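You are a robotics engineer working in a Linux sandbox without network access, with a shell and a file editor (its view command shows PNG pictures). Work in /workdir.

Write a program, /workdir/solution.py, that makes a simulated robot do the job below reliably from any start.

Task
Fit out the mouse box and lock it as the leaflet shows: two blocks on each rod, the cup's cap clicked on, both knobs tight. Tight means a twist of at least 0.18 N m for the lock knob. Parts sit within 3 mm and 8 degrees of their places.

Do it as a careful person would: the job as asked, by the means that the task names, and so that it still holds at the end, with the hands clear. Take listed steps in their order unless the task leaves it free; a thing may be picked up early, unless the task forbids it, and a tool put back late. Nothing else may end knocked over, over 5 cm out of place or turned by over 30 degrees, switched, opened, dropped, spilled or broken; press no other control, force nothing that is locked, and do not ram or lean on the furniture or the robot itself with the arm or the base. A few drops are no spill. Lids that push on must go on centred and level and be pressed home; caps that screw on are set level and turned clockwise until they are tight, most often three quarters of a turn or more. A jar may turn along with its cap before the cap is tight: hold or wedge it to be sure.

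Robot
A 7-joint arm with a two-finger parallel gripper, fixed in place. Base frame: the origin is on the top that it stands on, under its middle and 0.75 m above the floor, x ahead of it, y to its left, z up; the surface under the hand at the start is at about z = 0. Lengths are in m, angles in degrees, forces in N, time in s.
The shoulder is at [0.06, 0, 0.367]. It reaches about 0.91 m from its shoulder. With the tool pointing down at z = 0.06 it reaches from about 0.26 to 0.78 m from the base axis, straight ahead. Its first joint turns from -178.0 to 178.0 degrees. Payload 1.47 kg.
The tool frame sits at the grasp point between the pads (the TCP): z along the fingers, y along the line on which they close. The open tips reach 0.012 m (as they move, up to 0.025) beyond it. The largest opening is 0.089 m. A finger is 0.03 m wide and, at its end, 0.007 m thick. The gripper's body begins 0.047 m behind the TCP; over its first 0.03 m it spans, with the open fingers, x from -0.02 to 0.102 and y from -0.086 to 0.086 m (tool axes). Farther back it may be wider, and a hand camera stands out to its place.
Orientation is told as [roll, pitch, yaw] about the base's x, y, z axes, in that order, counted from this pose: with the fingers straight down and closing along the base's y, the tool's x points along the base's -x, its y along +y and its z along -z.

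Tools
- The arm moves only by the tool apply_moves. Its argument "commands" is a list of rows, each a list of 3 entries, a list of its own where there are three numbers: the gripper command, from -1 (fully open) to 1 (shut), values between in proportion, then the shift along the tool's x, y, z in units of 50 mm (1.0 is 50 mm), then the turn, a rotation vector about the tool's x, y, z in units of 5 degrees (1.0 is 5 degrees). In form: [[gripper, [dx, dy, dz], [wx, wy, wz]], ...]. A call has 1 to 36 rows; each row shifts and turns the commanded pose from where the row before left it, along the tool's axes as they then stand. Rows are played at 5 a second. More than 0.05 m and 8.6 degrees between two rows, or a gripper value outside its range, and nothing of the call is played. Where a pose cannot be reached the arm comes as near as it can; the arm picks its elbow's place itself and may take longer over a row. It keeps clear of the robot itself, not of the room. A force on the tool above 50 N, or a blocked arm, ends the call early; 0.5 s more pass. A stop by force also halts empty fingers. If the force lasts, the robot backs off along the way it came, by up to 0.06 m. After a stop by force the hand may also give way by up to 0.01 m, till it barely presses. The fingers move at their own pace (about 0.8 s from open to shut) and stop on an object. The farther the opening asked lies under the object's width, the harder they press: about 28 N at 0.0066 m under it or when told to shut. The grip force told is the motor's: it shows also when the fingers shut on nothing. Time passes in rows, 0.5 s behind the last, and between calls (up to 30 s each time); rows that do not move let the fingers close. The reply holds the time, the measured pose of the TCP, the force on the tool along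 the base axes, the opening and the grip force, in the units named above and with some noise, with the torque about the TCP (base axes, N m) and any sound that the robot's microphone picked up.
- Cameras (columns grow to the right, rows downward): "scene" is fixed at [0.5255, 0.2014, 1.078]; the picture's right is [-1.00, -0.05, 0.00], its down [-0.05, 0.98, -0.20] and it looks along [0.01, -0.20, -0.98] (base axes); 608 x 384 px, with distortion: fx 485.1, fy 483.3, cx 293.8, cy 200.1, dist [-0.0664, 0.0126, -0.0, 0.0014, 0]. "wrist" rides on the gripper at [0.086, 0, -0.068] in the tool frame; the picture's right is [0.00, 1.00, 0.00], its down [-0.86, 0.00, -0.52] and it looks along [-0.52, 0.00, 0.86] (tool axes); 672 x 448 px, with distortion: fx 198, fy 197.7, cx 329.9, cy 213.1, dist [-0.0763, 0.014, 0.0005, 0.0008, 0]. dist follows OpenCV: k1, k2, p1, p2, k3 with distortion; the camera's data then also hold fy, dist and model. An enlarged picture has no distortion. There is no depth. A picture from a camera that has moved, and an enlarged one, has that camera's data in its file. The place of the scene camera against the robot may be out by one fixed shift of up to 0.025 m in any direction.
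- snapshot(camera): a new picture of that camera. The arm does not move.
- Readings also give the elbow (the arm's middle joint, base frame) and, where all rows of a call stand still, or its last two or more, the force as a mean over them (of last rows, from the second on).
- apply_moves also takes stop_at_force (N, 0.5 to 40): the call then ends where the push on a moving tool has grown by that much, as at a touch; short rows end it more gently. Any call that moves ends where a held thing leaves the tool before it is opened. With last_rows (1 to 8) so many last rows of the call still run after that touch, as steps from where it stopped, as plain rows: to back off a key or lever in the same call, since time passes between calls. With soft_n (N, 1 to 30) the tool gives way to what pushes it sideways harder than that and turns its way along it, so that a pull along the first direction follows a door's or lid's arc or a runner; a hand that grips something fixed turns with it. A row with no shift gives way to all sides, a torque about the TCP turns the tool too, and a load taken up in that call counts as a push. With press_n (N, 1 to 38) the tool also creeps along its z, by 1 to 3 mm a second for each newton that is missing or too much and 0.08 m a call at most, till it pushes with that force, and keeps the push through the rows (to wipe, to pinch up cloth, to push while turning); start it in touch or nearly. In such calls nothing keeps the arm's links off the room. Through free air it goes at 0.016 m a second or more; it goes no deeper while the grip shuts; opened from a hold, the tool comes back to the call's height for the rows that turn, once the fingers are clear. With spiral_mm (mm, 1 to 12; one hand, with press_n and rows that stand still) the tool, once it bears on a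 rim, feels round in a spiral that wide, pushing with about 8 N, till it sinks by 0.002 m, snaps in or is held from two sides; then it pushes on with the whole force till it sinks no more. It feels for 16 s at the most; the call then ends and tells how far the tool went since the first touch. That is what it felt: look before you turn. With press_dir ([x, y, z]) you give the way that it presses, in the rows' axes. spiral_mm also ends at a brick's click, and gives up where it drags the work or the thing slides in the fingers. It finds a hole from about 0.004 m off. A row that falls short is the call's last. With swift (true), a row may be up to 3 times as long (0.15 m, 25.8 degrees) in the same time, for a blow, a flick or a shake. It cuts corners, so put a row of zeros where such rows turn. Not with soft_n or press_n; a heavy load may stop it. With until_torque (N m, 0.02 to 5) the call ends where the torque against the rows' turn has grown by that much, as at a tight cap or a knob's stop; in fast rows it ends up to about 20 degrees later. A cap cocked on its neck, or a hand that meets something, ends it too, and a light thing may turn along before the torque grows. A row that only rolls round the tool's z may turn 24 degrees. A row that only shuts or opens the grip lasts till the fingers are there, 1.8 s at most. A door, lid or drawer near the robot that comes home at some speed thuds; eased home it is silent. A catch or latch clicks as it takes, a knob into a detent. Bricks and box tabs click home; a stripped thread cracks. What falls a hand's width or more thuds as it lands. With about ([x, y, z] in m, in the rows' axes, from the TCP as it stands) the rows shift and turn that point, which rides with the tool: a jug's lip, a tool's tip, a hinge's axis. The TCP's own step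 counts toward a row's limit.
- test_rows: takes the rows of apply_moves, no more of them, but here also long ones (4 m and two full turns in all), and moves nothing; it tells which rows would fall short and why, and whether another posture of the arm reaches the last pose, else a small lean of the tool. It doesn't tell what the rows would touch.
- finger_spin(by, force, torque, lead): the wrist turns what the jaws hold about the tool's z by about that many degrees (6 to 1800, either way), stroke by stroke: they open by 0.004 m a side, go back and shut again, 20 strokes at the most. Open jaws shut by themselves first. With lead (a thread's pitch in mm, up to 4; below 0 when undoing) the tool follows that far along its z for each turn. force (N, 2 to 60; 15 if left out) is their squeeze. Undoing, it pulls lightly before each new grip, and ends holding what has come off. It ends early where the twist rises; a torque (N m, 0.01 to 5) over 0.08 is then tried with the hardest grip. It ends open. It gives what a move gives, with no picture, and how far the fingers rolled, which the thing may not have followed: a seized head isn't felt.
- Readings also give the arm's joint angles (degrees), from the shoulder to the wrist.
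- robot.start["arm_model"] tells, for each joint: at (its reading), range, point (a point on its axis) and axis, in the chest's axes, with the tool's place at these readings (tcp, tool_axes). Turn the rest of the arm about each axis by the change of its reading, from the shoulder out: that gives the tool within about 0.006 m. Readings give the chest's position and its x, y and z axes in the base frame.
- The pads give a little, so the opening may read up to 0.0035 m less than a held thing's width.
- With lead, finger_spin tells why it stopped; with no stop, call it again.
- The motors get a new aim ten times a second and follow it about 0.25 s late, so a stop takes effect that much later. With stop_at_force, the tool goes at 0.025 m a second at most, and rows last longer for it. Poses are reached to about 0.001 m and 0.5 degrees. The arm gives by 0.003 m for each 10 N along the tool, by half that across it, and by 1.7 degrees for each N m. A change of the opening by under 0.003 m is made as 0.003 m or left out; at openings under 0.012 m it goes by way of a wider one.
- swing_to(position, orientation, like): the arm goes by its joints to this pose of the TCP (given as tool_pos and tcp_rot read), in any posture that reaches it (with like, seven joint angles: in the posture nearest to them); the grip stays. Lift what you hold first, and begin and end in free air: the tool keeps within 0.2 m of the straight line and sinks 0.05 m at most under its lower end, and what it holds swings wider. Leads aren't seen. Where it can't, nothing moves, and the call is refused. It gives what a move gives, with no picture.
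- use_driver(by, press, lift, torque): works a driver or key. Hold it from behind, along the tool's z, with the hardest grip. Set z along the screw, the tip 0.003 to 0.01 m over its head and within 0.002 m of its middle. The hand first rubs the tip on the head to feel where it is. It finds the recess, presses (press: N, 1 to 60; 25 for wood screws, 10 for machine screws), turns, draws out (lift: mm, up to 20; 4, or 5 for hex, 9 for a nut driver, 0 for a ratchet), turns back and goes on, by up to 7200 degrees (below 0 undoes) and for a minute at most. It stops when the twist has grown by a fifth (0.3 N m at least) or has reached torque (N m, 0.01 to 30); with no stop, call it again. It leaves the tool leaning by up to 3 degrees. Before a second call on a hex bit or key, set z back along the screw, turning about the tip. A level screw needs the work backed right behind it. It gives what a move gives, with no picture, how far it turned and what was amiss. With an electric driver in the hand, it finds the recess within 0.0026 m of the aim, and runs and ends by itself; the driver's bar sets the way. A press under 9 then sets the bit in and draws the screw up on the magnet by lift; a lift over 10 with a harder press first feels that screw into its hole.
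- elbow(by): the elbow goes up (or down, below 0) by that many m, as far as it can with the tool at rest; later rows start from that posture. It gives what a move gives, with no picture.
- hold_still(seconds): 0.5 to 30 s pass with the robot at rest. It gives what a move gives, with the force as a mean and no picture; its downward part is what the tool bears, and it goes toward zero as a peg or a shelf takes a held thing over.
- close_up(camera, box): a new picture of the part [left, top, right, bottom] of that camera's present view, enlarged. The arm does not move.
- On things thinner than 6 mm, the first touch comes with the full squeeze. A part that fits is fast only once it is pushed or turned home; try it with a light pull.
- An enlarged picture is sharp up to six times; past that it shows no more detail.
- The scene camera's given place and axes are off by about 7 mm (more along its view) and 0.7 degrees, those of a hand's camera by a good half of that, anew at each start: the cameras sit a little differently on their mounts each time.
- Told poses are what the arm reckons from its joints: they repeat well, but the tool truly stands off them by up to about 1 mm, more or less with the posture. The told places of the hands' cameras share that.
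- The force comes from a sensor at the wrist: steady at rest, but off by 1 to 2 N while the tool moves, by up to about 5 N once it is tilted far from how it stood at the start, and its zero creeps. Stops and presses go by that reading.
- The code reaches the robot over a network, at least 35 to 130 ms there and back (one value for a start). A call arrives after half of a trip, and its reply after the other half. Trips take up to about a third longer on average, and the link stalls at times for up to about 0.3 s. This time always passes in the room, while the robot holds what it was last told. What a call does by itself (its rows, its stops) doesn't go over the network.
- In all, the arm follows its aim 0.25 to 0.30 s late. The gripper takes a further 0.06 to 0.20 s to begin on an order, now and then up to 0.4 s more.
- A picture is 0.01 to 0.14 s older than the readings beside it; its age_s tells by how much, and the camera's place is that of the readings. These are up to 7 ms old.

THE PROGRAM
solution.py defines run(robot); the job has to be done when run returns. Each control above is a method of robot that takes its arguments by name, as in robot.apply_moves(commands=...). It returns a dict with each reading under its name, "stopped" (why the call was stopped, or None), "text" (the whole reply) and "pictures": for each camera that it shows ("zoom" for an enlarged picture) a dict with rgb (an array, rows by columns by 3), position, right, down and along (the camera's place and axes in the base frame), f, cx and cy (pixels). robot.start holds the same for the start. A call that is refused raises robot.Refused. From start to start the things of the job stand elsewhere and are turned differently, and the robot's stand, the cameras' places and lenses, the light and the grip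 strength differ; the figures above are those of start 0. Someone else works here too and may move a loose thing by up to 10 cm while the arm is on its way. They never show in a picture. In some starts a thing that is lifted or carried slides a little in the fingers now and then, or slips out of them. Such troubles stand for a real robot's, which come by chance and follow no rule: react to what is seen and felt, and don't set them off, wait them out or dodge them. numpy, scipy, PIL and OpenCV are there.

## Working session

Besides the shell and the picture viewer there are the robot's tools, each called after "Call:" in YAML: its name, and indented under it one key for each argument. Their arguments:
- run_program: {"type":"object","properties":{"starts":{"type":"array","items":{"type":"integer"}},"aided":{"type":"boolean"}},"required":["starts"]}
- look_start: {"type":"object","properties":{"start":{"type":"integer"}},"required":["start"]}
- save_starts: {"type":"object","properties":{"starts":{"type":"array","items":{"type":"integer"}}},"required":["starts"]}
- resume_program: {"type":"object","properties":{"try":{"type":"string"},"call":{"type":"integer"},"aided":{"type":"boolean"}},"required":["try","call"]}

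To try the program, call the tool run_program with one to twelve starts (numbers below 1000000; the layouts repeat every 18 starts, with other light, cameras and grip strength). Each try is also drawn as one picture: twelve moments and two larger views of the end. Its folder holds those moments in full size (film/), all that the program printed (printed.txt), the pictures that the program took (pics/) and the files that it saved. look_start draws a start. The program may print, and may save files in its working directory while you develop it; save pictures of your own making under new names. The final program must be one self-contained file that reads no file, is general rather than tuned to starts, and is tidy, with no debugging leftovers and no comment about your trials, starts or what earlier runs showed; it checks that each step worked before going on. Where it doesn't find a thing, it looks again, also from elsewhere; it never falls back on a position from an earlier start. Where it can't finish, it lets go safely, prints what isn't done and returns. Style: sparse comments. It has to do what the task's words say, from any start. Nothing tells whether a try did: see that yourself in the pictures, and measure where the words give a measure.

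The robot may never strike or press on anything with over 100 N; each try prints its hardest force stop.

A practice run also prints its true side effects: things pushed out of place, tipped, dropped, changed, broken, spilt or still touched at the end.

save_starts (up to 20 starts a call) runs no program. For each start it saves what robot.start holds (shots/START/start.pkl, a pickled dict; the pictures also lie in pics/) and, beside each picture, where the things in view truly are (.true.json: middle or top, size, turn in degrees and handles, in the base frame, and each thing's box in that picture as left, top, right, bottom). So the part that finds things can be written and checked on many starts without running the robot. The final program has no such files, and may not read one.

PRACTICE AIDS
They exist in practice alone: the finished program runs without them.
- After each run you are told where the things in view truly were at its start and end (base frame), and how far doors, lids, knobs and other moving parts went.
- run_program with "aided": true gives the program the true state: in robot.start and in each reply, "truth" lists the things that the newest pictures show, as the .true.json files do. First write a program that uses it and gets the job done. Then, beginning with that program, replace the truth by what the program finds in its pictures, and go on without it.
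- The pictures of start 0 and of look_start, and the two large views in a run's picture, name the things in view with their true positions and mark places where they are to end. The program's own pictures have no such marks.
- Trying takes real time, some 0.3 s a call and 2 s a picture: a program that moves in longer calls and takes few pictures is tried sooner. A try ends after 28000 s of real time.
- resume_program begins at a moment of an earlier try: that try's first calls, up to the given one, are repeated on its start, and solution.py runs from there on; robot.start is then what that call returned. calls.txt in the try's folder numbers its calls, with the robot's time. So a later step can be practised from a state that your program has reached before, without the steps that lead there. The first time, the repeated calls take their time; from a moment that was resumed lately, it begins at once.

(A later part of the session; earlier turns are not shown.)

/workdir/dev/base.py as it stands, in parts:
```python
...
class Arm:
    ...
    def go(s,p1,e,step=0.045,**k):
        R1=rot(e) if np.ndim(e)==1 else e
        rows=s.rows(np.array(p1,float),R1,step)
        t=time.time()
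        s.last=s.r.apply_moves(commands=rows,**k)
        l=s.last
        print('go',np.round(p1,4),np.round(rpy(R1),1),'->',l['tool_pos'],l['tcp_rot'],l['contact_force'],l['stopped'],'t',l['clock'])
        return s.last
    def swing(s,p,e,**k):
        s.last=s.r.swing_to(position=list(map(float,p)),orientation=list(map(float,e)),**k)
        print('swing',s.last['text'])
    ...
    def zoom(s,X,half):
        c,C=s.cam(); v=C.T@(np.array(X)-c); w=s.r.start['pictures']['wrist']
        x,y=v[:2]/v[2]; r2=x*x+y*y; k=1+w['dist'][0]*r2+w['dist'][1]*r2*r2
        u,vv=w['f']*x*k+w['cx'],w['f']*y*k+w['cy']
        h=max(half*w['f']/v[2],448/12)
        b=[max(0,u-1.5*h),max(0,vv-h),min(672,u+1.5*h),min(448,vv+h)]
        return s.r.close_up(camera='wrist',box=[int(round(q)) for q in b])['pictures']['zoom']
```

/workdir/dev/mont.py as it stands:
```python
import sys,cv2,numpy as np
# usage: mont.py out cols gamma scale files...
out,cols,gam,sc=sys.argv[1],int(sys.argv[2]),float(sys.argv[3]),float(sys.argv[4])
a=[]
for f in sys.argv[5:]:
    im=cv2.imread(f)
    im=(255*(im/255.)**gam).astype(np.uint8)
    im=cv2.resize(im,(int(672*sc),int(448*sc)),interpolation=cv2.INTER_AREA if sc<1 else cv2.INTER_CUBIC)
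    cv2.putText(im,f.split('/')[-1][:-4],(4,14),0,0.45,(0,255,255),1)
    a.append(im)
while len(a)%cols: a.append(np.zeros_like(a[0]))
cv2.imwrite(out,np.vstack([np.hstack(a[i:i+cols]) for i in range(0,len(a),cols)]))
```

Call:
run_program:
  starts: [7]

```text
start 7: the program ran to its end; ended at 98 s after 110 calls; force stops 0; side effects: none; picture: runs/005_start7/film.png
truly, at the start (base frame, m): baffle middle [0.627, 0.015, 0.03], turned 180.0 degrees; bait rod middle [0.38, -0.21, 0.029], turned 180.0 degrees; bait block middle [0.396, -0.083, 0.013], turned 129.0 degrees; bait block middle [0.478, -0.019, 0.013], turned 79.0 degrees; baffle middle [0.503, 0.015, 0.03], turned 180.0 degrees; bait rod middle [0.325, -0.21, 0.029], turned 180.0 degrees; bait block middle [0.318, -0.145, 0.013], turned 180.0 degrees; bait block middle [0.355, 0.028, 0.013], turned -128.0 degrees; lure cup middle [0.517, 0.056, 0.018], turned -52.0 degrees; box lid middle [0.82, -0.1, 0.017], turned -90.0 degrees; lock knob middle [0.25, -0.132, 0.014], turned -168.0 degrees; lock knob middle [0.255, -0.083, 0.014], turned 180.0 degrees; vented cap middle [0.295, -0.027, 0.01], turned -86.0 degrees; mouse box kit board middle [0.565, -0.09, 0.01], turned 180.0 degrees; mouse box middle [0.565, -0.135, 0.051], turned 180.0 degrees
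truly, at the end (base frame, m): baffle middle [0.627, 0.015, 0.03], turned 180.0 degrees; bait block middle [0.396, -0.083, 0.013], turned 129.0 degrees; bait block middle [0.478, -0.019, 0.013], turned 79.0 degrees; baffle middle [0.503, 0.015, 0.03], turned 180.0 degrees; bait rod middle [0.325, -0.21, 0.029], turned 180.0 degrees; bait block middle [0.318, -0.145, 0.013], turned 180.0 degrees; bait block middle [0.355, 0.028, 0.013], turned -128.0 degrees; lure cup middle [0.517, 0.056, 0.018], turned -52.0 degrees; box lid middle [0.82, -0.1, 0.017], turned -90.0 degrees; lock knob middle [0.25, -0.132, 0.014], turned -168.0 degrees; lock knob middle [0.255, -0.083, 0.014], turned 180.0 degrees; vented cap middle [0.295, -0.027, 0.01], turned -86.0 degrees; mouse box middle [0.565, -0.135, 0.051], turned 180.0 degrees; mouse box kit board middle [0.565, -0.09, 0.01], turned 180.0 degrees; red hot water paddle middle [0.75, -0.454, 0.2], turned to -0.0 degrees (shut 0.0, open 20.0); blue cold water paddle middle [0.648, -0.45, 0.2], turned to -0.0 degrees (shut 0.0, open 20.0)
truly, parts that move: blue cold water paddle turns from 0 (shut) to 20 (open) degrees: -0 at the start, -0 to -0 on the way, -0 at the end; red hot water paddle turns from 0 (shut) to 20 (open) degrees: -0 at the start, -0 to -0 on the way, -0 at the end
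 0.0, -0.3] None t 56.3
go [ 0.365 -0.155  0.15 ] [  0.   0. -90.] -> [0.3644, -0.1546, 0.1499] [0.0, 0.2, -90.1] [0.0, 0.1, -0.1] None t 57.1
go [ 0.365 -0.195  0.12 ] [  0.   0. -90.] -> [0.3656, -0.1959, 0.1201] [-0.1, -0.2, -90.0] [0.0, 0.4, 0.0] None t 59.2
go [ 0.365 -0.195  0.12 ] [  0.   0. -90.] -> [0.3648, -0.1942, 0.1202] [-0.1, -0.3, -90.0] [0.0, 0.3, -0.2] None t 60.0
go [ 0.365 -0.155  0.15 ] [  0.   0. -90.] -> [0.3644, -0.1553, 0.1498] [0.1, 0.0, -90.0] [-0.1, 0.4, -0.2] None t 62.1
go [ 0.365 -0.155  0.15 ] [  0.   0. -90.] -> [0.3651, -0.1547, 0.1507] [0.1, 0.1, -90.0] [-0.1, 0.3, -0.3] None t 62.9
go [ 0.295 -0.085  0.08 ] [  0.   0. -90.] -> [0.2954, -0.0856, 0.0804] [0.1, 0.1, -90.0] [0.1, 0.1, -0.3] None t 65.9
go [ 0.295 -0.085  0.08 ] [  0.   0. -90.] -> [0.2953, -0.0856, 0.0803] [0.1, 0.1, -90.0] [0.0, 0.2, -0.3] None t 66.9
go [ 0.295 -0.085  0.08 ] [  0.   0. 180.] -> [0.2951, -0.0845, 0.0795] [-0.3, -0.3, 179.9] [-0.1, 0.4, -0.3] None t 71.2
go [ 0.295 -0.085  0.08 ] [  0.   0. 180.] -> [0.2937, -0.0848, 0.0797] [0.4, -0.1, -180.0] [0.1, 0.2, -0.2] None t 72.9
go [ 0.295 -0.085  0.08 ] [ 0.  0. 90.] -> [0.295, -0.0852, 0.0798] [0.0, 0.0, 90.1] [-0.1, 0.2, -0.2] None t 77.2
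go [ 0.295 -0.085  0.08 ] [ 0.  0. 90.] -> [0.295, -0.0851, 0.0798] [0.0, 0.0, 90.2] [0.0, 0.3, 0.0] None t 78.0
go [0.515 0.055 0.16 ] [ 0.  0. 90.] -> [0.5154, 0.0558, 0.1613] [0.0, 0.1, 89.8] [-0.1, 0.3, -0.1] None t 81.4
go [0.515 0.055 0.16 ] [ 0.  0. 90.] -> [0.5152, 0.054, 0.1601] [0.0, 0.1, 89.8] [-0.1, 0.2, -0.2] None t 82.2
go [0.515 0.055 0.12 ] [ 0.  0. 90.] -> [0.515, 0.0553, 0.1205] [-0.2, -0.4, 90.3] [0.1, 0.1, -0.1] None t 84.2
go [0.515 0.055 0.12 ] [ 0.  0. 90.] -> [0.5154, 0.0551, 0.12] [0.0, 0.1, 89.8] [-0.2, 0.2, -0.2] None t 85.0
go [0.515 0.055 0.12 ] [  0.   0. 180.] -> [0.5154, 0.0549, 0.1197] [0.1, -0.1, -180.0] [-0.1, 0.0, -0.1] None t 89.1
go [0.515 0.055 0.12 ] [  0.   0. 180.] -> [0.5151, 0.0552, 0.1196] [-0.3, 0.0, -179.7] [-0.2, -0.2, -0.3] None t 90.0
go [ 0.565 -0.035  0.2  ] [  0.   0. 180.] -> [0.5641, -0.0348, 0.2001] [0.2, -0.1, 179.8] [-0.2, 0.1, -0.3] None t 92.3
go [ 0.565 -0.035  0.2  ] [  0.   0. 180.] -> [0.5652, -0.0353, 0.2011] [-0.2, 0.2, -179.7] [0.0, 0.2, -0.1] None t 93.3
go [ 0.735 -0.1    0.17 ] [  0.   0. 180.] -> [0.7347, -0.1007, 0.168] [-0.1, -0.2, 179.8] [-0.1, 0.2, -0.4] None t 96.1
go [ 0.735 -0.1    0.17 ] [  0.   0. 180.] -> [0.7355, -0.0996, 0.1712] [-0.1, 0.0, 179.8] [-0.1, -0.1, -0.3] None t 96.9
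```

```bash
cd /workdir; P=runs/005_start7/pics; ls $P/*.png | xargs -n1 basename | tr '\n' ' '; F=($(ls $P/*zoom.png)); python3 dev/mont.py dev/out/a.png 3 0.6 0.9 ${F[1]} ${F[3]} ${F[4]} ${F[5]} ${F[6]} ${F[8]} ${F[11]} ${F[12]} ${F[19]};  python3 dev/mont.py dev/out/b.png 3 0.8 0.9 ${F[21]} ${F[22]} ${F[25]} ${F[27]} ${F[28]} ${F[29]} ${F[36]} ${F[37]} ${F[38]}
```

```text
000_scene.png 000_wrist.png 006_zoom.png 007_zoom.png 008_zoom.png 009_zoom.png 010_zoom.png 011_zoom.png 012_zoom.png 017_zoom.png 018_zoom.png 019_zoom.png 020_zoom.png 021_zoom.png 022_zoom.png 023_zoom.png 028_zoom.png 029_zoom.png 030_zoom.png 031_zoom.png 032_zoom.png 033_zoom.png 034_zoom.png 039_zoom.png 043_zoom.png 048_zoom.png 056_zoom.png 068_zoom.png 079_zoom.png 088_zoom.png 089_zoom.png 090_zoom.png 095_zoom.png 096_zoom.png 097_zoom.png 102_zoom.png 103_zoom.png 104_zoom.png 112_zoom.png 117_zoom.png 125_wrist.png 126_zoom.png 
```

View /workdir/dev/out/a.png

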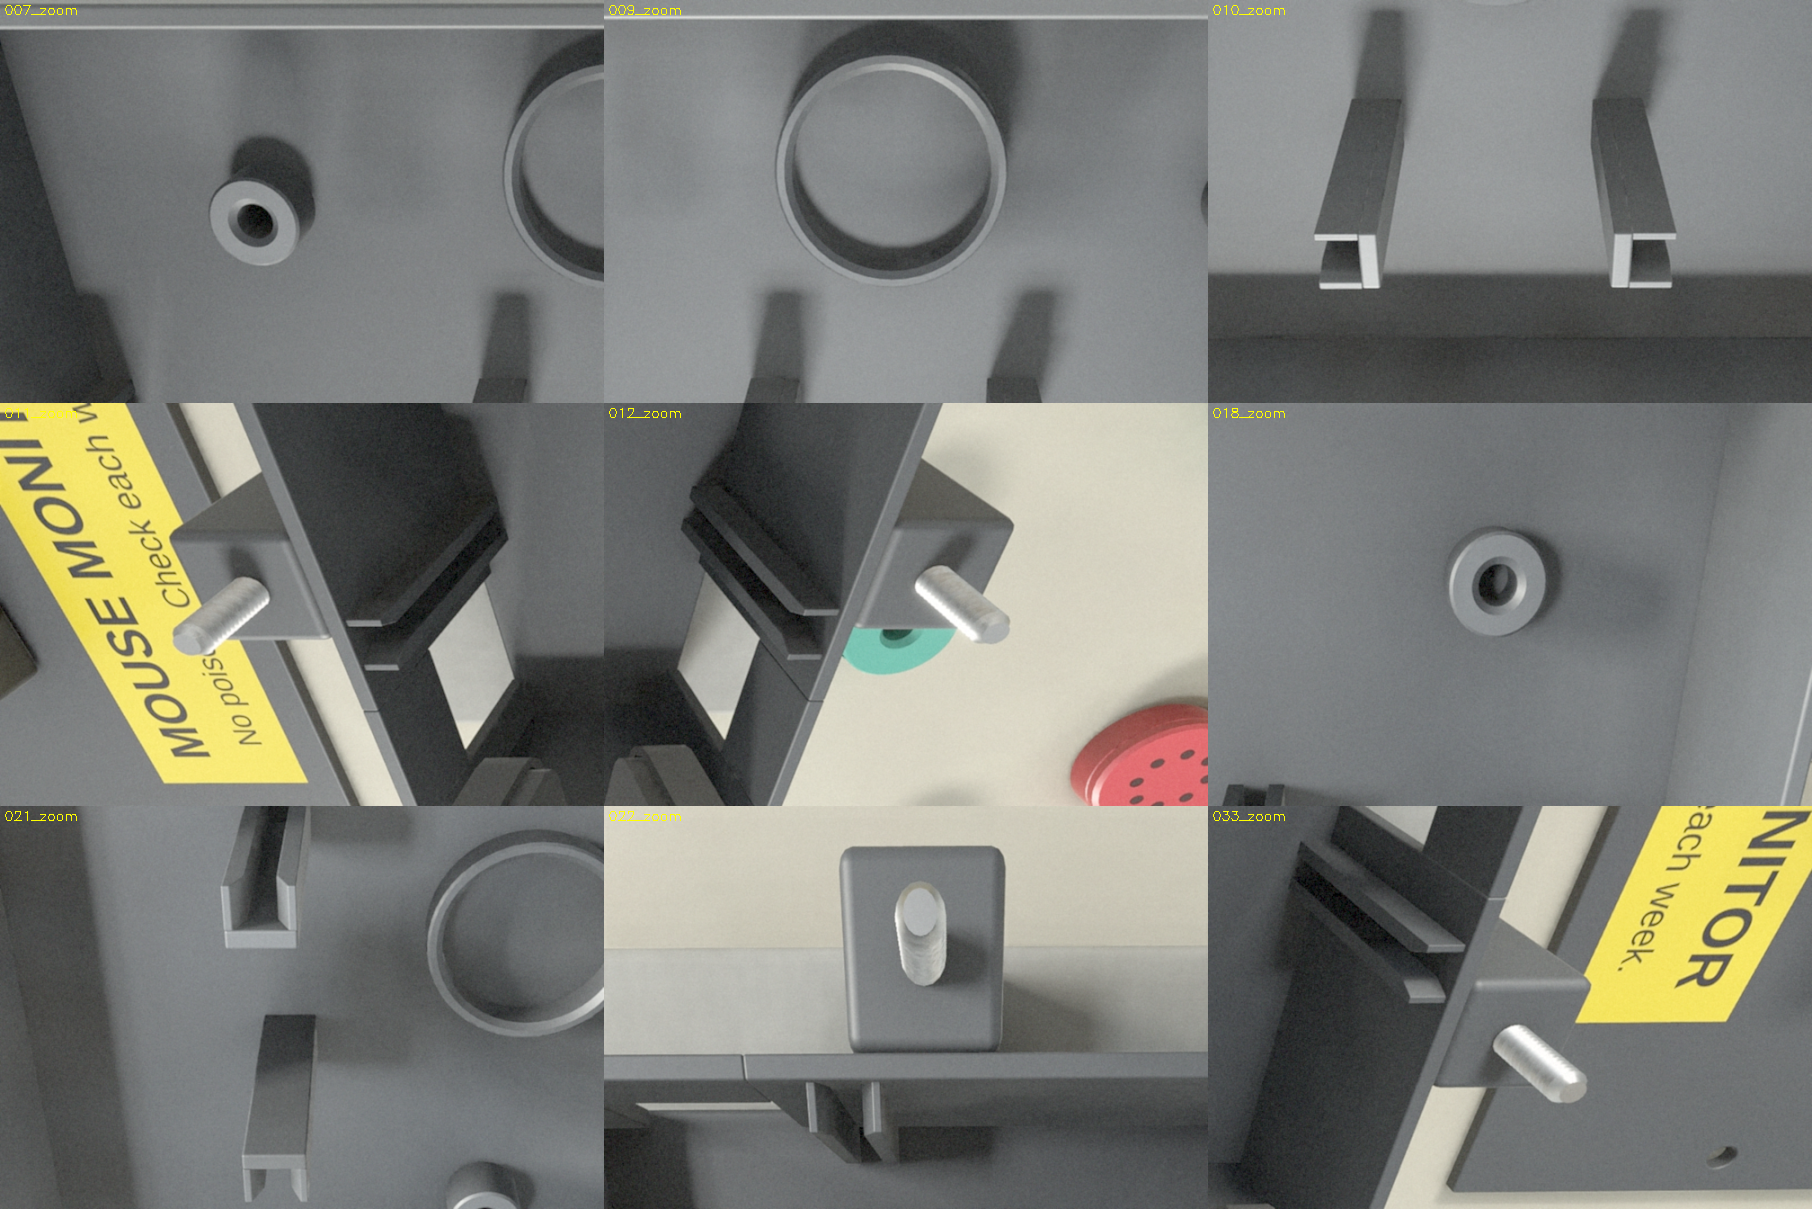

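View /workdir/dev/out/b.png

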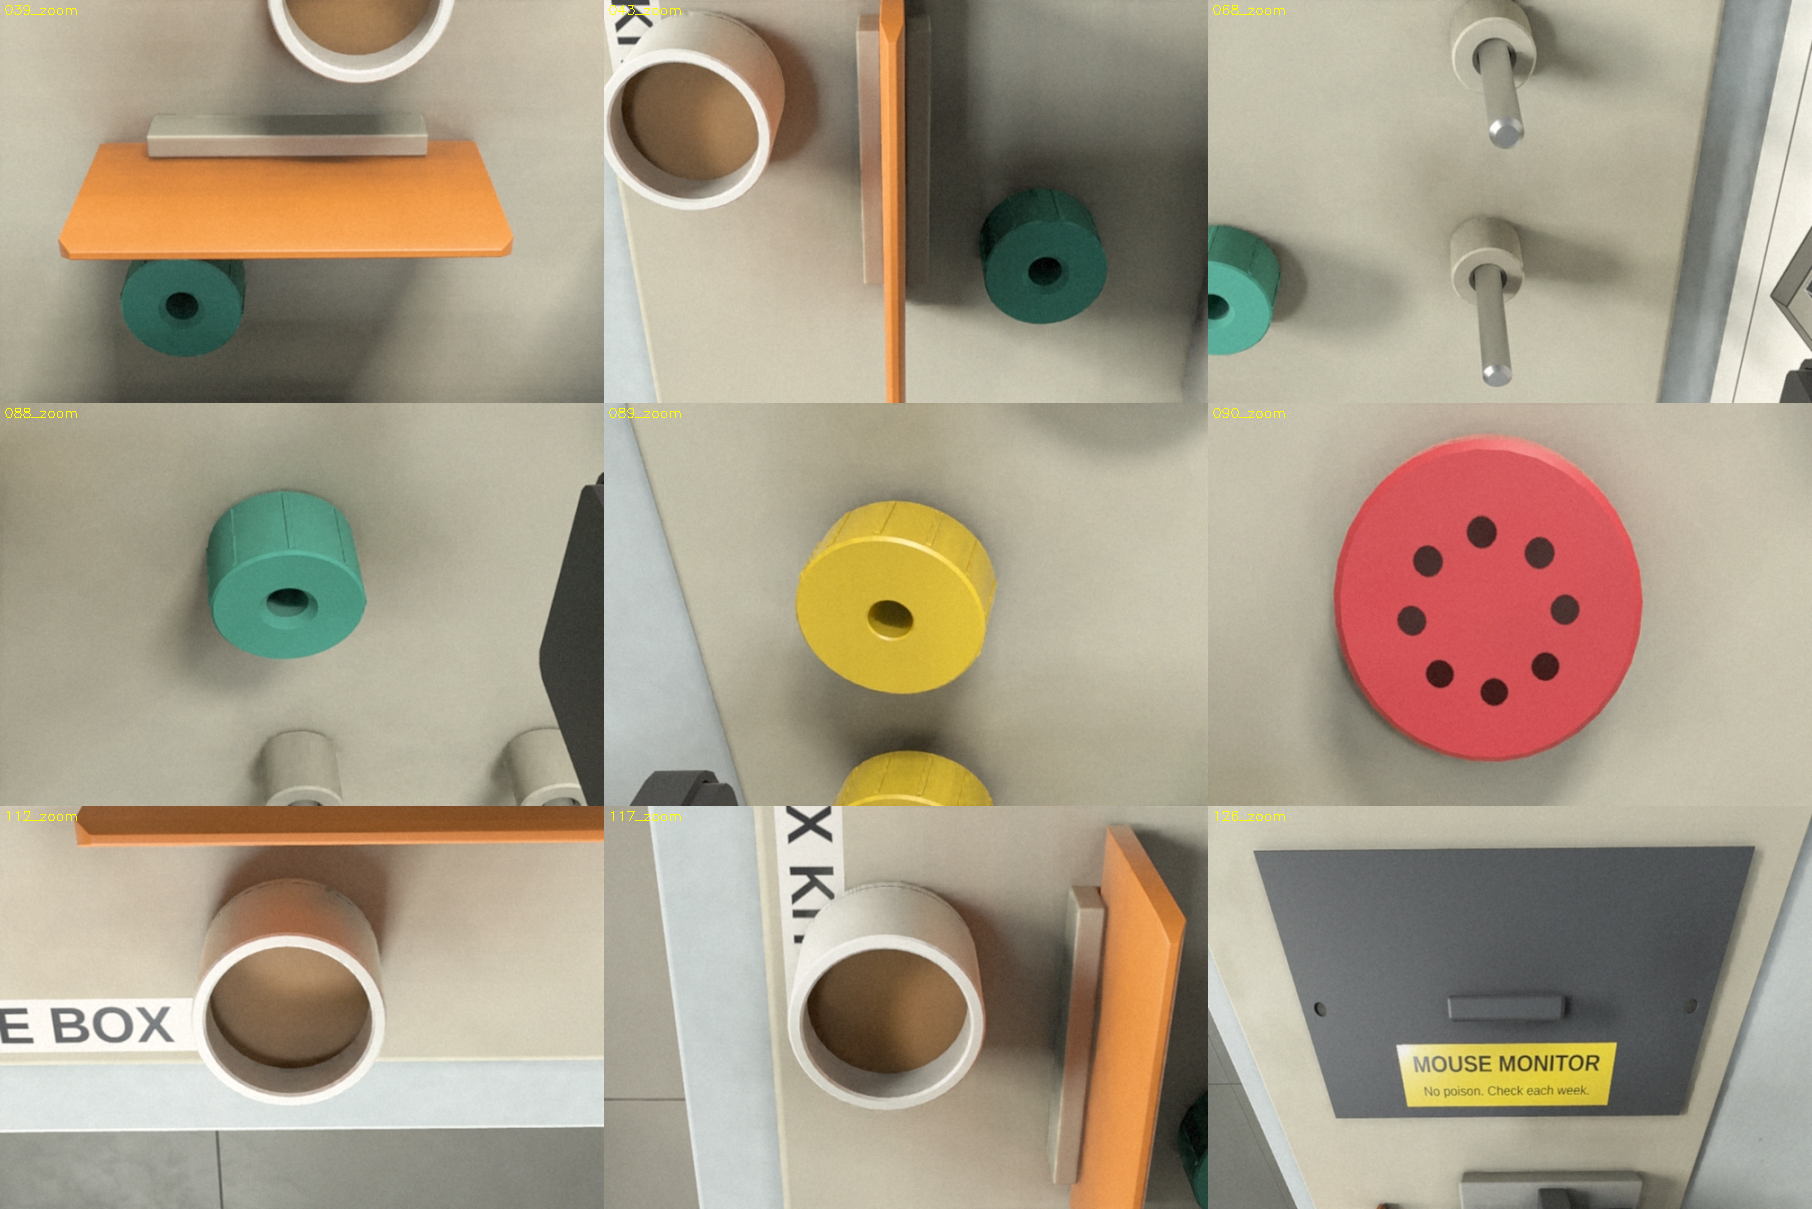

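```bash
cd /workdir; cat dev/base.py > solution.py; cat >> solution.py <<'E'
def run(robot):
    a=Arm(robot)
    a.swing([0.5,-0.05,0.3],[0,0,180])
    a.go([0.5,-0.1,0.16],[0,0,180])
    def mv(rows,tag,**k):
        p0=np.array(a.last['tool_pos']); 
        a.last=robot.apply_moves(commands=rows,**k); l=a.last
        print(tag,np.round((np.array(l['tool_pos'])-p0)*1000,1),l['tool_pos'],l['tcp_rot'],l['finger_gap'],l['finger_force'],l['clock'])
    Z=[0,0,0]
    for i in range(4): mv([[-1,Z,Z]],'zero')
    for i in range(2):
        a.last=robot.hold_still(seconds=1); print('hold',a.last['tool_pos'],a.last['tcp_rot'])
    for d in (0.2,0.5,1,3):
        for i in range(5): mv([[-1,[d/50,0,0],Z]],'x%g'%d)
    for d in (-0.3,):
        for i in range(6): mv([[-1,[0,d/50,0],Z]]+[[-1,Z,Z]]*2,'y%g'%d)
    for i in range(5): mv([[-1,[0,0,.1],Z]],'z5',stop_at_force=5)
    for i in range(3): mv([[-1,[0,0,-.1],Z]]*3,'z-15')
    for i in range(3): mv([[-1,[0,0,.02],Z]]*10,'z10')
    for g in (-0.5,0,0.25,0.5,0.75,0.9,1):
        mv([[g,Z,Z]],'g%g'%g)
        if g in (0,0.5,1): robot.close_up(camera='wrist',box=[210,200,450,360])
E
```

```text
(no output)
```

Call:
run_program:
  starts: [7]

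```text
start 7: the program ran to its end; ended at 58 s after 55 calls; force stops 0; side effects: none; picture: runs/006_start7/film.png
truly, at the start (base frame, m): baffle middle [0.627, 0.015, 0.03], turned 180.0 degrees; bait rod middle [0.38, -0.21, 0.029], turned 180.0 degrees; bait block middle [0.396, -0.083, 0.013], turned 129.0 degrees; bait block middle [0.478, -0.019, 0.013], turned 79.0 degrees; baffle middle [0.503, 0.015, 0.03], turned 180.0 degrees; bait rod middle [0.325, -0.21, 0.029], turned 180.0 degrees; bait block middle [0.318, -0.145, 0.013], turned 180.0 degrees; bait block middle [0.355, 0.028, 0.013], turned -128.0 degrees; lure cup middle [0.517, 0.056, 0.018], turned -52.0 degrees; box lid middle [0.82, -0.1, 0.017], turned -90.0 degrees; lock knob middle [0.25, -0.132, 0.014], turned -168.0 degrees; lock knob middle [0.255, -0.083, 0.014], turned 180.0 degrees; vented cap middle [0.295, -0.027, 0.01], turned -86.0 degrees; mouse box kit board middle [0.565, -0.09, 0.01], turned 180.0 degrees; mouse box middle [0.565, -0.135, 0.051], turned 180.0 degrees
truly, at the end (base frame, m): baffle middle [0.627, 0.015, 0.03], turned 180.0 degrees; bait rod middle [0.38, -0.21, 0.029], turned 180.0 degrees; bait block middle [0.396, -0.083, 0.013], turned 129.0 degrees; bait block middle [0.478, -0.019, 0.013], turned 79.0 degrees; baffle middle [0.503, 0.015, 0.03], turned 180.0 degrees; bait rod middle [0.325, -0.21, 0.029], turned 180.0 degrees; bait block middle [0.318, -0.145, 0.013], turned 180.0 degrees; bait block middle [0.355, 0.028, 0.013], turned -128.0 degrees; lure cup middle [0.517, 0.056, 0.018], turned -52.0 degrees; box lid middle [0.82, -0.1, 0.017], turned -90.0 degrees; lock knob middle [0.25, -0.132, 0.014], turned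 -168.0 degrees; lock knob middle [0.255, -0.083, 0.014], turned 180.0 degrees; vented cap middle [0.295, -0.027, 0.01], turned -86.0 degrees; mouse box middle [0.565, -0.135, 0.051], turned 180.0 degrees; mouse box kit board middle [0.565, -0.09, 0.01], turned 180.0 degrees; leaflet middle [0.325, -0.37, 0.133], turned 180.0 degrees
1, 0.0, -179.9] 0.0889 0.0 22.5
x1 [ 1.1 -0.5  0. ] [0.5086, -0.0998, 0.1603] [-0.1, 0.0, -179.9] 0.0889 0.0 23.3
x3 [ 2.9  0.1 -0.2] [0.5115, -0.0997, 0.1601] [-0.1, 0.0, -179.9] 0.0889 0.1 24.1
x3 [ 3.2  0.1 -0.1] [0.5147, -0.0996, 0.16] [-0.1, 0.0, -179.9] 0.0889 0.0 24.9
x3 [2.4 0.2 0.1] [0.5171, -0.0994, 0.1601] [-0.1, 0.0, -179.9] 0.0889 0.0 25.7
x3 [ 3.2 -0.3  0. ] [0.5203, -0.0997, 0.1601] [-0.1, 0.0, -179.9] 0.0889 0.0 26.5
x3 [ 3.1  0.1 -0.3] [0.5234, -0.0996, 0.1598] [-0.1, 0.0, -179.9] 0.0889 0.1 27.2
y-0.3 [ 0.1 -0.4  0.4] [0.5235, -0.1, 0.1602] [-0.1, 0.0, -179.9] 0.0889 0.1 28.5
y-0.3 [ 0.4  0.9 -0.1] [0.5239, -0.0991, 0.1601] [-0.1, 0.0, -179.9] 0.0889 0.1 29.7
y-0.3 [0.  0.  0.1] [0.5239, -0.0991, 0.1602] [-0.1, 0.0, -179.9] 0.0889 0.0 30.9
y-0.3 [ 0.   0.  -0.1] [0.5239, -0.0991, 0.1601] [-0.1, 0.0, -179.9] 0.0889 0.0 32.0
y-0.3 [-0.6  1.5  0.1] [0.5233, -0.0976, 0.1602] [-0.1, 0.0, -179.9] 0.0889 0.0 33.2
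y-0.3 [ 0.   0.  -0.1] [0.5233, -0.0976, 0.1601] [-0.1, 0.0, -179.9] 0.0889 0.2 34.5
z5 [ 0.1 -0.5 -4.4] [0.5234, -0.0981, 0.1557] [-0.1, 0.0, -179.9] 0.0889 0.0 35.2
z5 [ 0.2  0.3 -5. ] [0.5236, -0.0978, 0.1507] [-0.1, 0.0, -179.9] 0.0889 0.1 36.0
z5 [ 0.1 -0.1 -5.6] [0.5237, -0.0979, 0.1451] [-0.1, 0.0, -179.9] 0.0889 0.0 36.8
z5 [ 0.1  0.2 -4.4] [0.5238, -0.0977, 0.1407] [-0.1, 0.0, -179.9] 0.0889 0.1 37.6
z5 [-0.1  0.1 -5.2] [0.5237, -0.0976, 0.1355] [-0.1, 0.0, -179.9] 0.0889 0.1 38.4
z-15 [-0.4  0.  14.7] [0.5233, -0.0976, 0.1502] [-0.1, 0.1, -179.9] 0.0889 0.1 39.6
z-15 [ 0.5 -0.5 15.2] [0.5238, -0.0981, 0.1654] [-0.1, 0.0, -180.0] 0.0889 0.2 40.8
z-15 [-0.5  0.3 14.8] [0.5233, -0.0978, 0.1802] [-0.1, 0.0, -179.9] 0.0889 0.0 42.0
z10 [ 0.2  0.2 -9.6] [0.5235, -0.0976, 0.1706] [-0.1, 0.0, -179.9] 0.0889 0.1 44.6
z10 [  0.   -0.2 -10.3] [0.5235, -0.0978, 0.1603] [-0.1, 0.0, -179.9] 0.0889 0.1 47.2
z10 [ 0.   0.1 -9.6] [0.5235, -0.0977, 0.1507] [-0.1, 0.0, -179.9] 0.0889 0.1 49.8
g-0.5 [ 0.   0.  -0.1] [0.5235, -0.0977, 0.1506] [-0.1, 0.0, -179.9] 0.0669 0.1 51.0
g0 [0. 0. 0.] [0.5235, -0.0977, 0.1506] [-0.1, 0.0, -179.9] 0.0448 0.1 52.2
g0.25 [0. 0. 0.] [0.5235, -0.0977, 0.1506] [-0.1, 0.0, -179.9] 0.0327 0.1 53.3
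g0.5 [ 0.   0.  -0.1] [0.5235, -0.0977, 0.1505] [-0.1, 0.0, -179.9] 0.022 0.1 54.3
g0.75 [0. 0. 0.] [0.5235, -0.0977, 0.1505] [-0.1, 0.0, -179.9] 0.0106 0.1 55.5
g0.9 [0.1 0.  0. ] [0.5236, -0.0977, 0.1505] [-0.1, 0.0, -179.9] 0.0034 0.1 56.5
g1 [-0.1  0.  -0.1] [0.5235, -0.0977, 0.1504] [-0.1, 0.0, -179.9] 0.0 18.6 57.9
```

```bash
cd /workdir; sed -n 13,36p runs/006_start7/printed.txt; P=runs/006_start7/pics; python3 dev/mont.py dev/out/a.png 3 0.7 0.8 $P/*zoom.png
```

```text
zero [-0.3 -0.4 -0.3] [0.4995, -0.1, 0.1606] [-0.1, 0.0, -180.0] 0.0889 0.1 5.8
zero [0.1 0.  0.1] [0.4996, -0.1, 0.1607] [-0.1, 0.0, -179.9] 0.0889 0.1 6.6
zero [ 0.   0.  -0.1] [0.4996, -0.1, 0.1606] [-0.1, 0.0, -179.9] 0.0889 0.2 7.4
zero [0. 0. 0.] [0.4996, -0.1, 0.1606] [-0.1, 0.0, -179.9] 0.0889 0.1 8.2
hold [0.4996, -0.1, 0.1606] [-0.1, 0.0, -179.9]
hold [0.4996, -0.1, 0.1606] [-0.1, 0.0, -179.9]
x0.2 [0. 0. 0.] [0.4996, -0.1, 0.1606] [-0.1, 0.0, -180.0] 0.0889 0.0 12.1
x0.2 [1.4 0.7 0. ] [0.501, -0.0993, 0.1606] [-0.1, 0.0, -179.9] 0.0889 0.0 12.9
x0.2 [-0.1 -0.1  0. ] [0.5009, -0.0994, 0.1606] [-0.1, 0.0, -179.9] 0.0889 0.0 13.7
x0.2 [0. 0. 0.] [0.5009, -0.0994, 0.1606] [-0.1, 0.0, -179.9] 0.0889 0.0 14.5
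x0.2 [0. 0. 0.] [0.5009, -0.0994, 0.1606] [-0.1, 0.0, -179.9] 0.0889 0.0 15.3
x0.5 [ 1.  -0.6  0.1] [0.5019, -0.1, 0.1607] [-0.1, 0.0, -179.9] 0.0889 0.1 16.1
x0.5 [-0.1  0.1 -0.1] [0.5018, -0.0999, 0.1606] [-0.1, 0.0, -179.9] 0.0889 0.0 16.9
x0.5 [0.  0.  0.1] [0.5018, -0.0999, 0.1607] [-0.1, 0.0, -179.9] 0.0889 0.0 17.7
x0.5 [1.5 0.5 0. ] [0.5033, -0.0994, 0.1607] [-0.1, 0.0, -179.9] 0.0889 0.1 18.5
x0.5 [-0.2 -0.1 -0.1] [0.5031, -0.0995, 0.1606] [-0.1, 0.0, -179.9] 0.0889 0.2 19.3
x1 [ 1.  -0.3  0. ] [0.5041, -0.0998, 0.1606] [-0.1, 0.0, -179.9] 0.0889 0.1 20.1
x1 [ 1.2  0.5 -0.2] [0.5053, -0.0993, 0.1604] [-0.1, 0.0, -179.9] 0.0889 0.0 20.9
x1 [ 1.  -0.5  0. ] [0.5063, -0.0998, 0.1604] [-0.1, 0.0, -179.9] 0.0889 0.0 21.7
x1 [ 1.2  0.5 -0.1] [0.5075, -0.0993, 0.1603] [-0.1, 0.0, -179.9] 0.0889 0.0 22.5
x1 [ 1.1 -0.5  0. ] [0.5086, -0.0998, 0.1603] [-0.1, 0.0, -179.9] 0.0889 0.0 23.3
x3 [ 2.9  0.1 -0.2] [0.5115, -0.0997, 0.1601] [-0.1, 0.0, -179.9] 0.0889 0.1 24.1
x3 [ 3.2  0.1 -0.1] [0.5147, -0.0996, 0.16] [-0.1, 0.0, -179.9] 0.0889 0.0 24.9
x3 [2.4 0.2 0.1] [0.5171, -0.0994, 0.1601] [-0.1, 0.0, -179.9] 0.0889 0.0 25.7
```

View /workdir/dev/out/a.png

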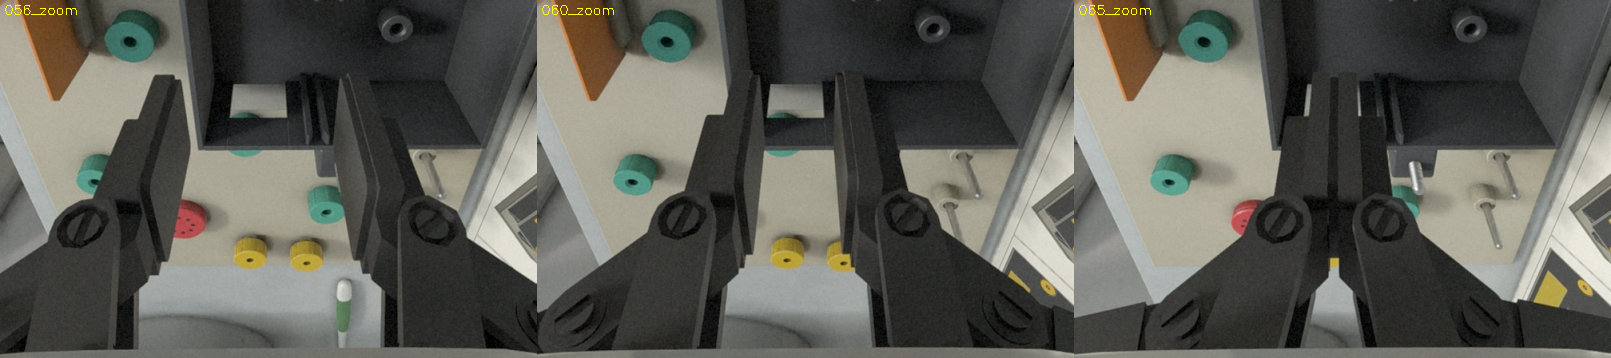

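```bash
cd /workdir; cat > dev/pic.py <<'E'
import json,cv2,numpy as np
def load(path):
    path=path[:-4] if path.endswith('.png') else path
    d=json.load(open(path+'.json'))
    for k in ('position','right','down','along','dist'):
        if k in d: d[k]=np.array(d[k])
    d['rgb']=cv2.imread(path+'.png')[:,:,::-1].copy()
    return d
E
cat > dev/ba0.py <<'E'
import sys; sys.path.insert(0,'dev')
from pic import *
from scipy.optimize import least_squares
from scipy.spatial.transform import Rotation as Rot
P='runs/005_start7/pics/%03d_zoom'
def T(n,u,v): return (n,(u%604)/0.9,(v%403)/0.9)
obs={'sock+':[T(7,254,222),T(18,1497,584)],'ring':[T(9,892,171),T(21,527,932)],'stud+':[T(11,189,638),T(22,920,911),T(33,1571,1091)],
'pil+-':[T(11,170,538),T(22,1005,848)],'pil++':[T(22,840,848),T(33,1591,986)],'seam':[T(11,364,712),T(22,744,1056),T(33,1507,899)],
'post+in-':[T(10,1375,235),T(21,296,947)],'post+in+':[T(10,1380,288),T(21,226,947)],'post+out-':[T(10,1315,235),T(21,302,886)],'post+out+':[T(10,1320,289),T(21,221,886)],
'post-in-':[T(10,1612,234),T(21,306,1155)],'post-in+':[T(10,1612,287),T(21,243,1155)],
'rail-':[T(11,378,620),T(22,880,1130),T(33,1413,1002)],'rail+':[T(11,398,670),T(22,810,1131),T(33,1428,946)],
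}
pics={n:load(P%n) for v in obs.values() for n,_,_ in v}
def proj(p,X,m):
    C=np.c_[p['right'],p['down'],p['along']]; c=p['position']+C@m[:3]; C=C@Rot.from_rotvec(m[3:]).as_matrix()
    v=(X-c)@C; return np.array([p['f']*v[0]/v[2]+p['cx'],p['f']*v[1]/v[2]+p['cy']])
def res(x):
    r=[]
    for i,(k,v) in enumerate(obs.items()):
        for n,u,w in v: r+=list(proj(pics[n],x[6+3*i:9+3*i],x[:6])-[u,w])
        if k=='stud+': r+=[(x[8+3*i]-0.097)*1e4]
    return np.r_[r,x[:3]/0.004,x[3:6]/0.007]
x=np.r_[np.zeros(6),np.tile([.565,-.135,.05],len(obs))]
s=least_squares(res,x,x_scale=.001);x=s.x
print(np.round(x[:3]*1000,2),np.degrees(x[3:6]),np.round(s.fun,1))
for i,k in enumerate(obs): print(k,np.round((x[6+3*i:9+3*i]-[.565,-.135,0])*1000,1))
E
python3 dev/ba0.py
```

```text
[ 1.82  1.   -2.58] [-0.64030059  0.33286505  0.1151536 ] [ 0.4  0.3  0.3 -0.3  0.1  0.1  0.1 -0.1  0.7  2.5  2.4 -0.8 -0.7 -1.4
  0.  -2.6 -1.8 -2.1  1.3  2.   1.4  2.8 -1.7  0.1 -1.1 -1.6 -0.1 -0.4
  1.  -0.  -0.  -0.   0.  -0.4 -0.5 -0.4  0.5 -2.2 -2.6 -2.1  2.2 -0.3
 -0.4 -0.3  0.3  0.4  0.6  0.5 -0.6 -0.2 -0.3 -0.2  0.3  0.7  1.3  0.4
 -1.5 -1.4  0.4  1.5 -0.9  0.3  0.6  2.3  0.2  0.5  0.2 -0.6 -1.6  0.8
  0.3]
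sock+ [ 64.1 -29.1  43.5]
ring [ -0.7 -34.9  35. ]
stud+ [119.    0.4  97. ]
pil+- [128.6  -9.8  81.9]
pil++ [128.6  10.9  81.9]
seam [108.2  26.3  82.5]
post+in- [18.5  7.2 81.4]
post+in+ [18.4 17.6 81.4]
post+out- [28.1  6.3 82.2]
post+out+ [28.2 17.6 81.6]
post-in- [-19.1   6.8  82.2]
post-in+ [-19.7  17.4  81.6]
rail- [100.1   7.3  81.3]
rail+ [99.8 17.7 81.2]
```

```bash
cd /workdir; cat > dev/fit0.py <<'E'
import sys; sys.path.insert(0,'dev')
from pic import *
import glob
from scipy.optimize import least_squares
from scipy.spatial.transform import Rotation as Rot
def proj(p,X,m):
    C=np.c_[p['right'],p['down'],p['along']]; c=p['position']+C@m[:3]; C=C@Rot.from_rotvec(m[3:6]).as_matrix()
    v=(X-c)@C; return np.c_[p['f']*v[:,0]/v[:,2]+p['cx'],p['f']*v[:,1]/v[:,2]+p['cy']]
def circle(c,r,n=48):
    a=np.arange(n)*2*np.pi/n
    return np.array(c)+r*np.c_[np.cos(a),np.sin(a),0*a],np.c_[-np.sin(a),np.cos(a),0*a]
def line(a,b,n):
    a,b=np.array(a,float),np.array(b,float); t=((np.arange(n)+.5)/n)[:,None]
    return a+t*(b-a),np.tile((b-a)/np.linalg.norm(b-a),(n,1))
def rect(x0,x1,y0,y1,z,n):
    c=[[x0,y0,z],[x1,y0,z],[x1,y1,z],[x0,y1,z]]
    return [line(c[i],c[(i+1)%4],n) for i in range(4)]
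def search(p,X,T,m,reach):
    if 'g' not in p: p['g']=cv2.GaussianBlur(np.log(p['rgb'].astype(np.float32).mean(2)+8),(0,0),1.0)
    uv=proj(p,X,m); t=proj(p,X+1e-4*T,m)-uv; t/=np.linalg.norm(t,axis=1)[:,None]; n=np.c_[t[:,1],-t[:,0]]
    s=np.arange(-reach-1,reach+1.01,.5)
    pr=0
    for k in (-2,0,2):
        q=(uv+k*t)[:,None]+s[None,:,None]*n[:,None]
        pr=pr+cv2.remap(p['g'],q[...,0].astype('f'),q[...,1].astype('f'),cv2.INTER_LINEAR,borderMode=cv2.BORDER_REPLICATE)/3
    g=np.abs(pr[:,2:]-pr[:,:-2]); s=s[1:-1]
    i=g[:,1:-1].argmax(1)+1; r=np.arange(len(i)); a,b,c=g[r,i-1],g[r,i],g[r,i+1]
    ok=(b>=a)&(b>=c)&(b>0.015)&(uv>6).all(1)&(uv<[666,442]).all(1)
    d=s[i]+.25*(a-c)/np.minimum(a-2*b+c,-1e-9)*ok
    return uv+d[:,None]*n,n,ok
def draw(p,X,m,sc=2,gam=.6):
    im=cv2.resize((255*(p['rgb'][:,:,::-1]/255.)**gam).astype(np.uint8),None,fx=sc,fy=sc,interpolation=cv2.INTER_CUBIC)
    for u in proj(p,X,m):
        if (abs(u)<5000).all(): cv2.circle(im,tuple(np.round((u+.5)*sc-.5).astype(int).tolist()),1,(0,0,255),-1)
    return im
if __name__=='__main__':
  G=dict(a=111.,b=66.,wt=3.,zr=82.,sx=65,sy=-29,sz=43.5,s1=8,s2=4.7,ry=-35,rz=35,r1=20.5,r2=19,px0=19,px1=22,px2=28.5,py0=7,py1=17.5,pz=82,tx=120,tz=97,tr=2,bx=565,by=-135,th=0)
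  keys=list(G)
  def model(x):
    g=dict(zip(keys,x*1e-3)); globals().update({'_'+k:v for k,v in g.items()})
    L=rect(-_a,_a,-_b,_b,_zr,60)+rect(-_a+_wt,_a-_wt,-_b+_wt,_b-_wt,_zr,60)
    for s in (1,-1):
        L+=[circle([s*_sx,_sy,_sz],_s1),circle([s*_sx,_sy,_sz],_s2),circle([s*_tx,0,_tz],_tr,16)]
        L+=rect(s*_px0,s*_px1,_py0,_py1,_pz,6)
    L+=[circle([0,_ry,_rz],_r1,90),circle([0,_ry,_rz],_r2,90)]
    R=Rot.from_rotvec([0,0,_th]).as_matrix()
    return np.vstack([l[0] for l in L])@R.T+[_bx,_by,0],np.vstack([l[1] for l in L])@R.T
  pics=[load(f) for f in sorted(glob.glob('runs/005_start7/pics/*zoom.png'))[:21]]
  x=np.r_[1.82,1,-2.58,np.radians([-.64,.333,.115])*1e3,list(G.values())]
  x0=x.copy()
  for reach in (1.2,1.2,.8,.8,.5,.5,.4):
    X,T=model(x[6:]); obs=[search(p,X,T,x[:6]*1e-3,max(2,reach*p['f']/170)) for p in pics]
    def res(x):
        X,_=model(x[6:])
        return np.concatenate([((proj(p,X[ok],x[:6]*1e-3)-q[ok])*n[ok]).sum(1)*170/p['f']/.1 for p,(q,n,ok) in zip(pics,obs)]+[(x-x0)/30,[(x[6+keys.index('tz')]-97)*100]])
    s=least_squares(res,x,loss='cauchy',max_nfev=15); x=s.x
    print(np.median(abs(s.fun)),np.round(x[:6],2),{k:round(float(v),2) for k,v in zip(keys,x[6:])})
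  X,T=model(x[6:]); np.save('dev/out/m7.npy',x[:6]*1e-3)
  cv2.imwrite('dev/out/a.png',np.vstack([np.hstack([draw(pics[i],X,x[:6]*1e-3,1) for i in r]) for r in ((0,7,1),(3,4,5),(11,12,19))]))
E
time python3 dev/fit0.py | tail -2
```

```text
1.2668761156987054 [ -13.02   -5.2  -103.06   -7.29   63.88  -94.58] {'a': 182.97, 'b': 112.15, 'wt': 4.8, 'zr': 70.89, 'sx': 108.41, 'sy': -49.67, 'sz': 5.89, 's1': 13.12, 's2': 5.16, 'ry': -58.83, 'rz': -10.5, 'r1': 33.79, 'r2': 33.79, 'px0': 31.91, 'px1': 36.67, 'px2': 28.5, 'py0': -10.28, 'py1': 28.89, 'pz': 69.48, 'tx': 200.71, 'tz': 97.0, 'tr': 3.37, 'bx': 564.14, 'by': -134.95, 'th': 114.77}
1.1811443245126074 [ -14.37   -5.13 -103.57   -7.28   68.67 -102.49] {'a': 183.4, 'b': 112.41, 'wt': 4.81, 'zr': 70.83, 'sx': 108.67, 'sy': -49.79, 'sz': 5.65, 's1': 13.16, 's2': 5.17, 'ry': -59.0, 'rz': -10.85, 'r1': 33.87, 'r2': 33.87, 'px0': 31.99, 'px1': 36.74, 'px2': 28.5, 'py0': -10.42, 'py1': 28.97, 'pz': 69.4, 'tx': 201.18, 'tz': 97.0, 'tr': 3.38, 'bx': 564.14, 'by': -134.96, 'th': 124.01}
real	0m5.330s
user	0m9.382s
sys	0m0.146s
```

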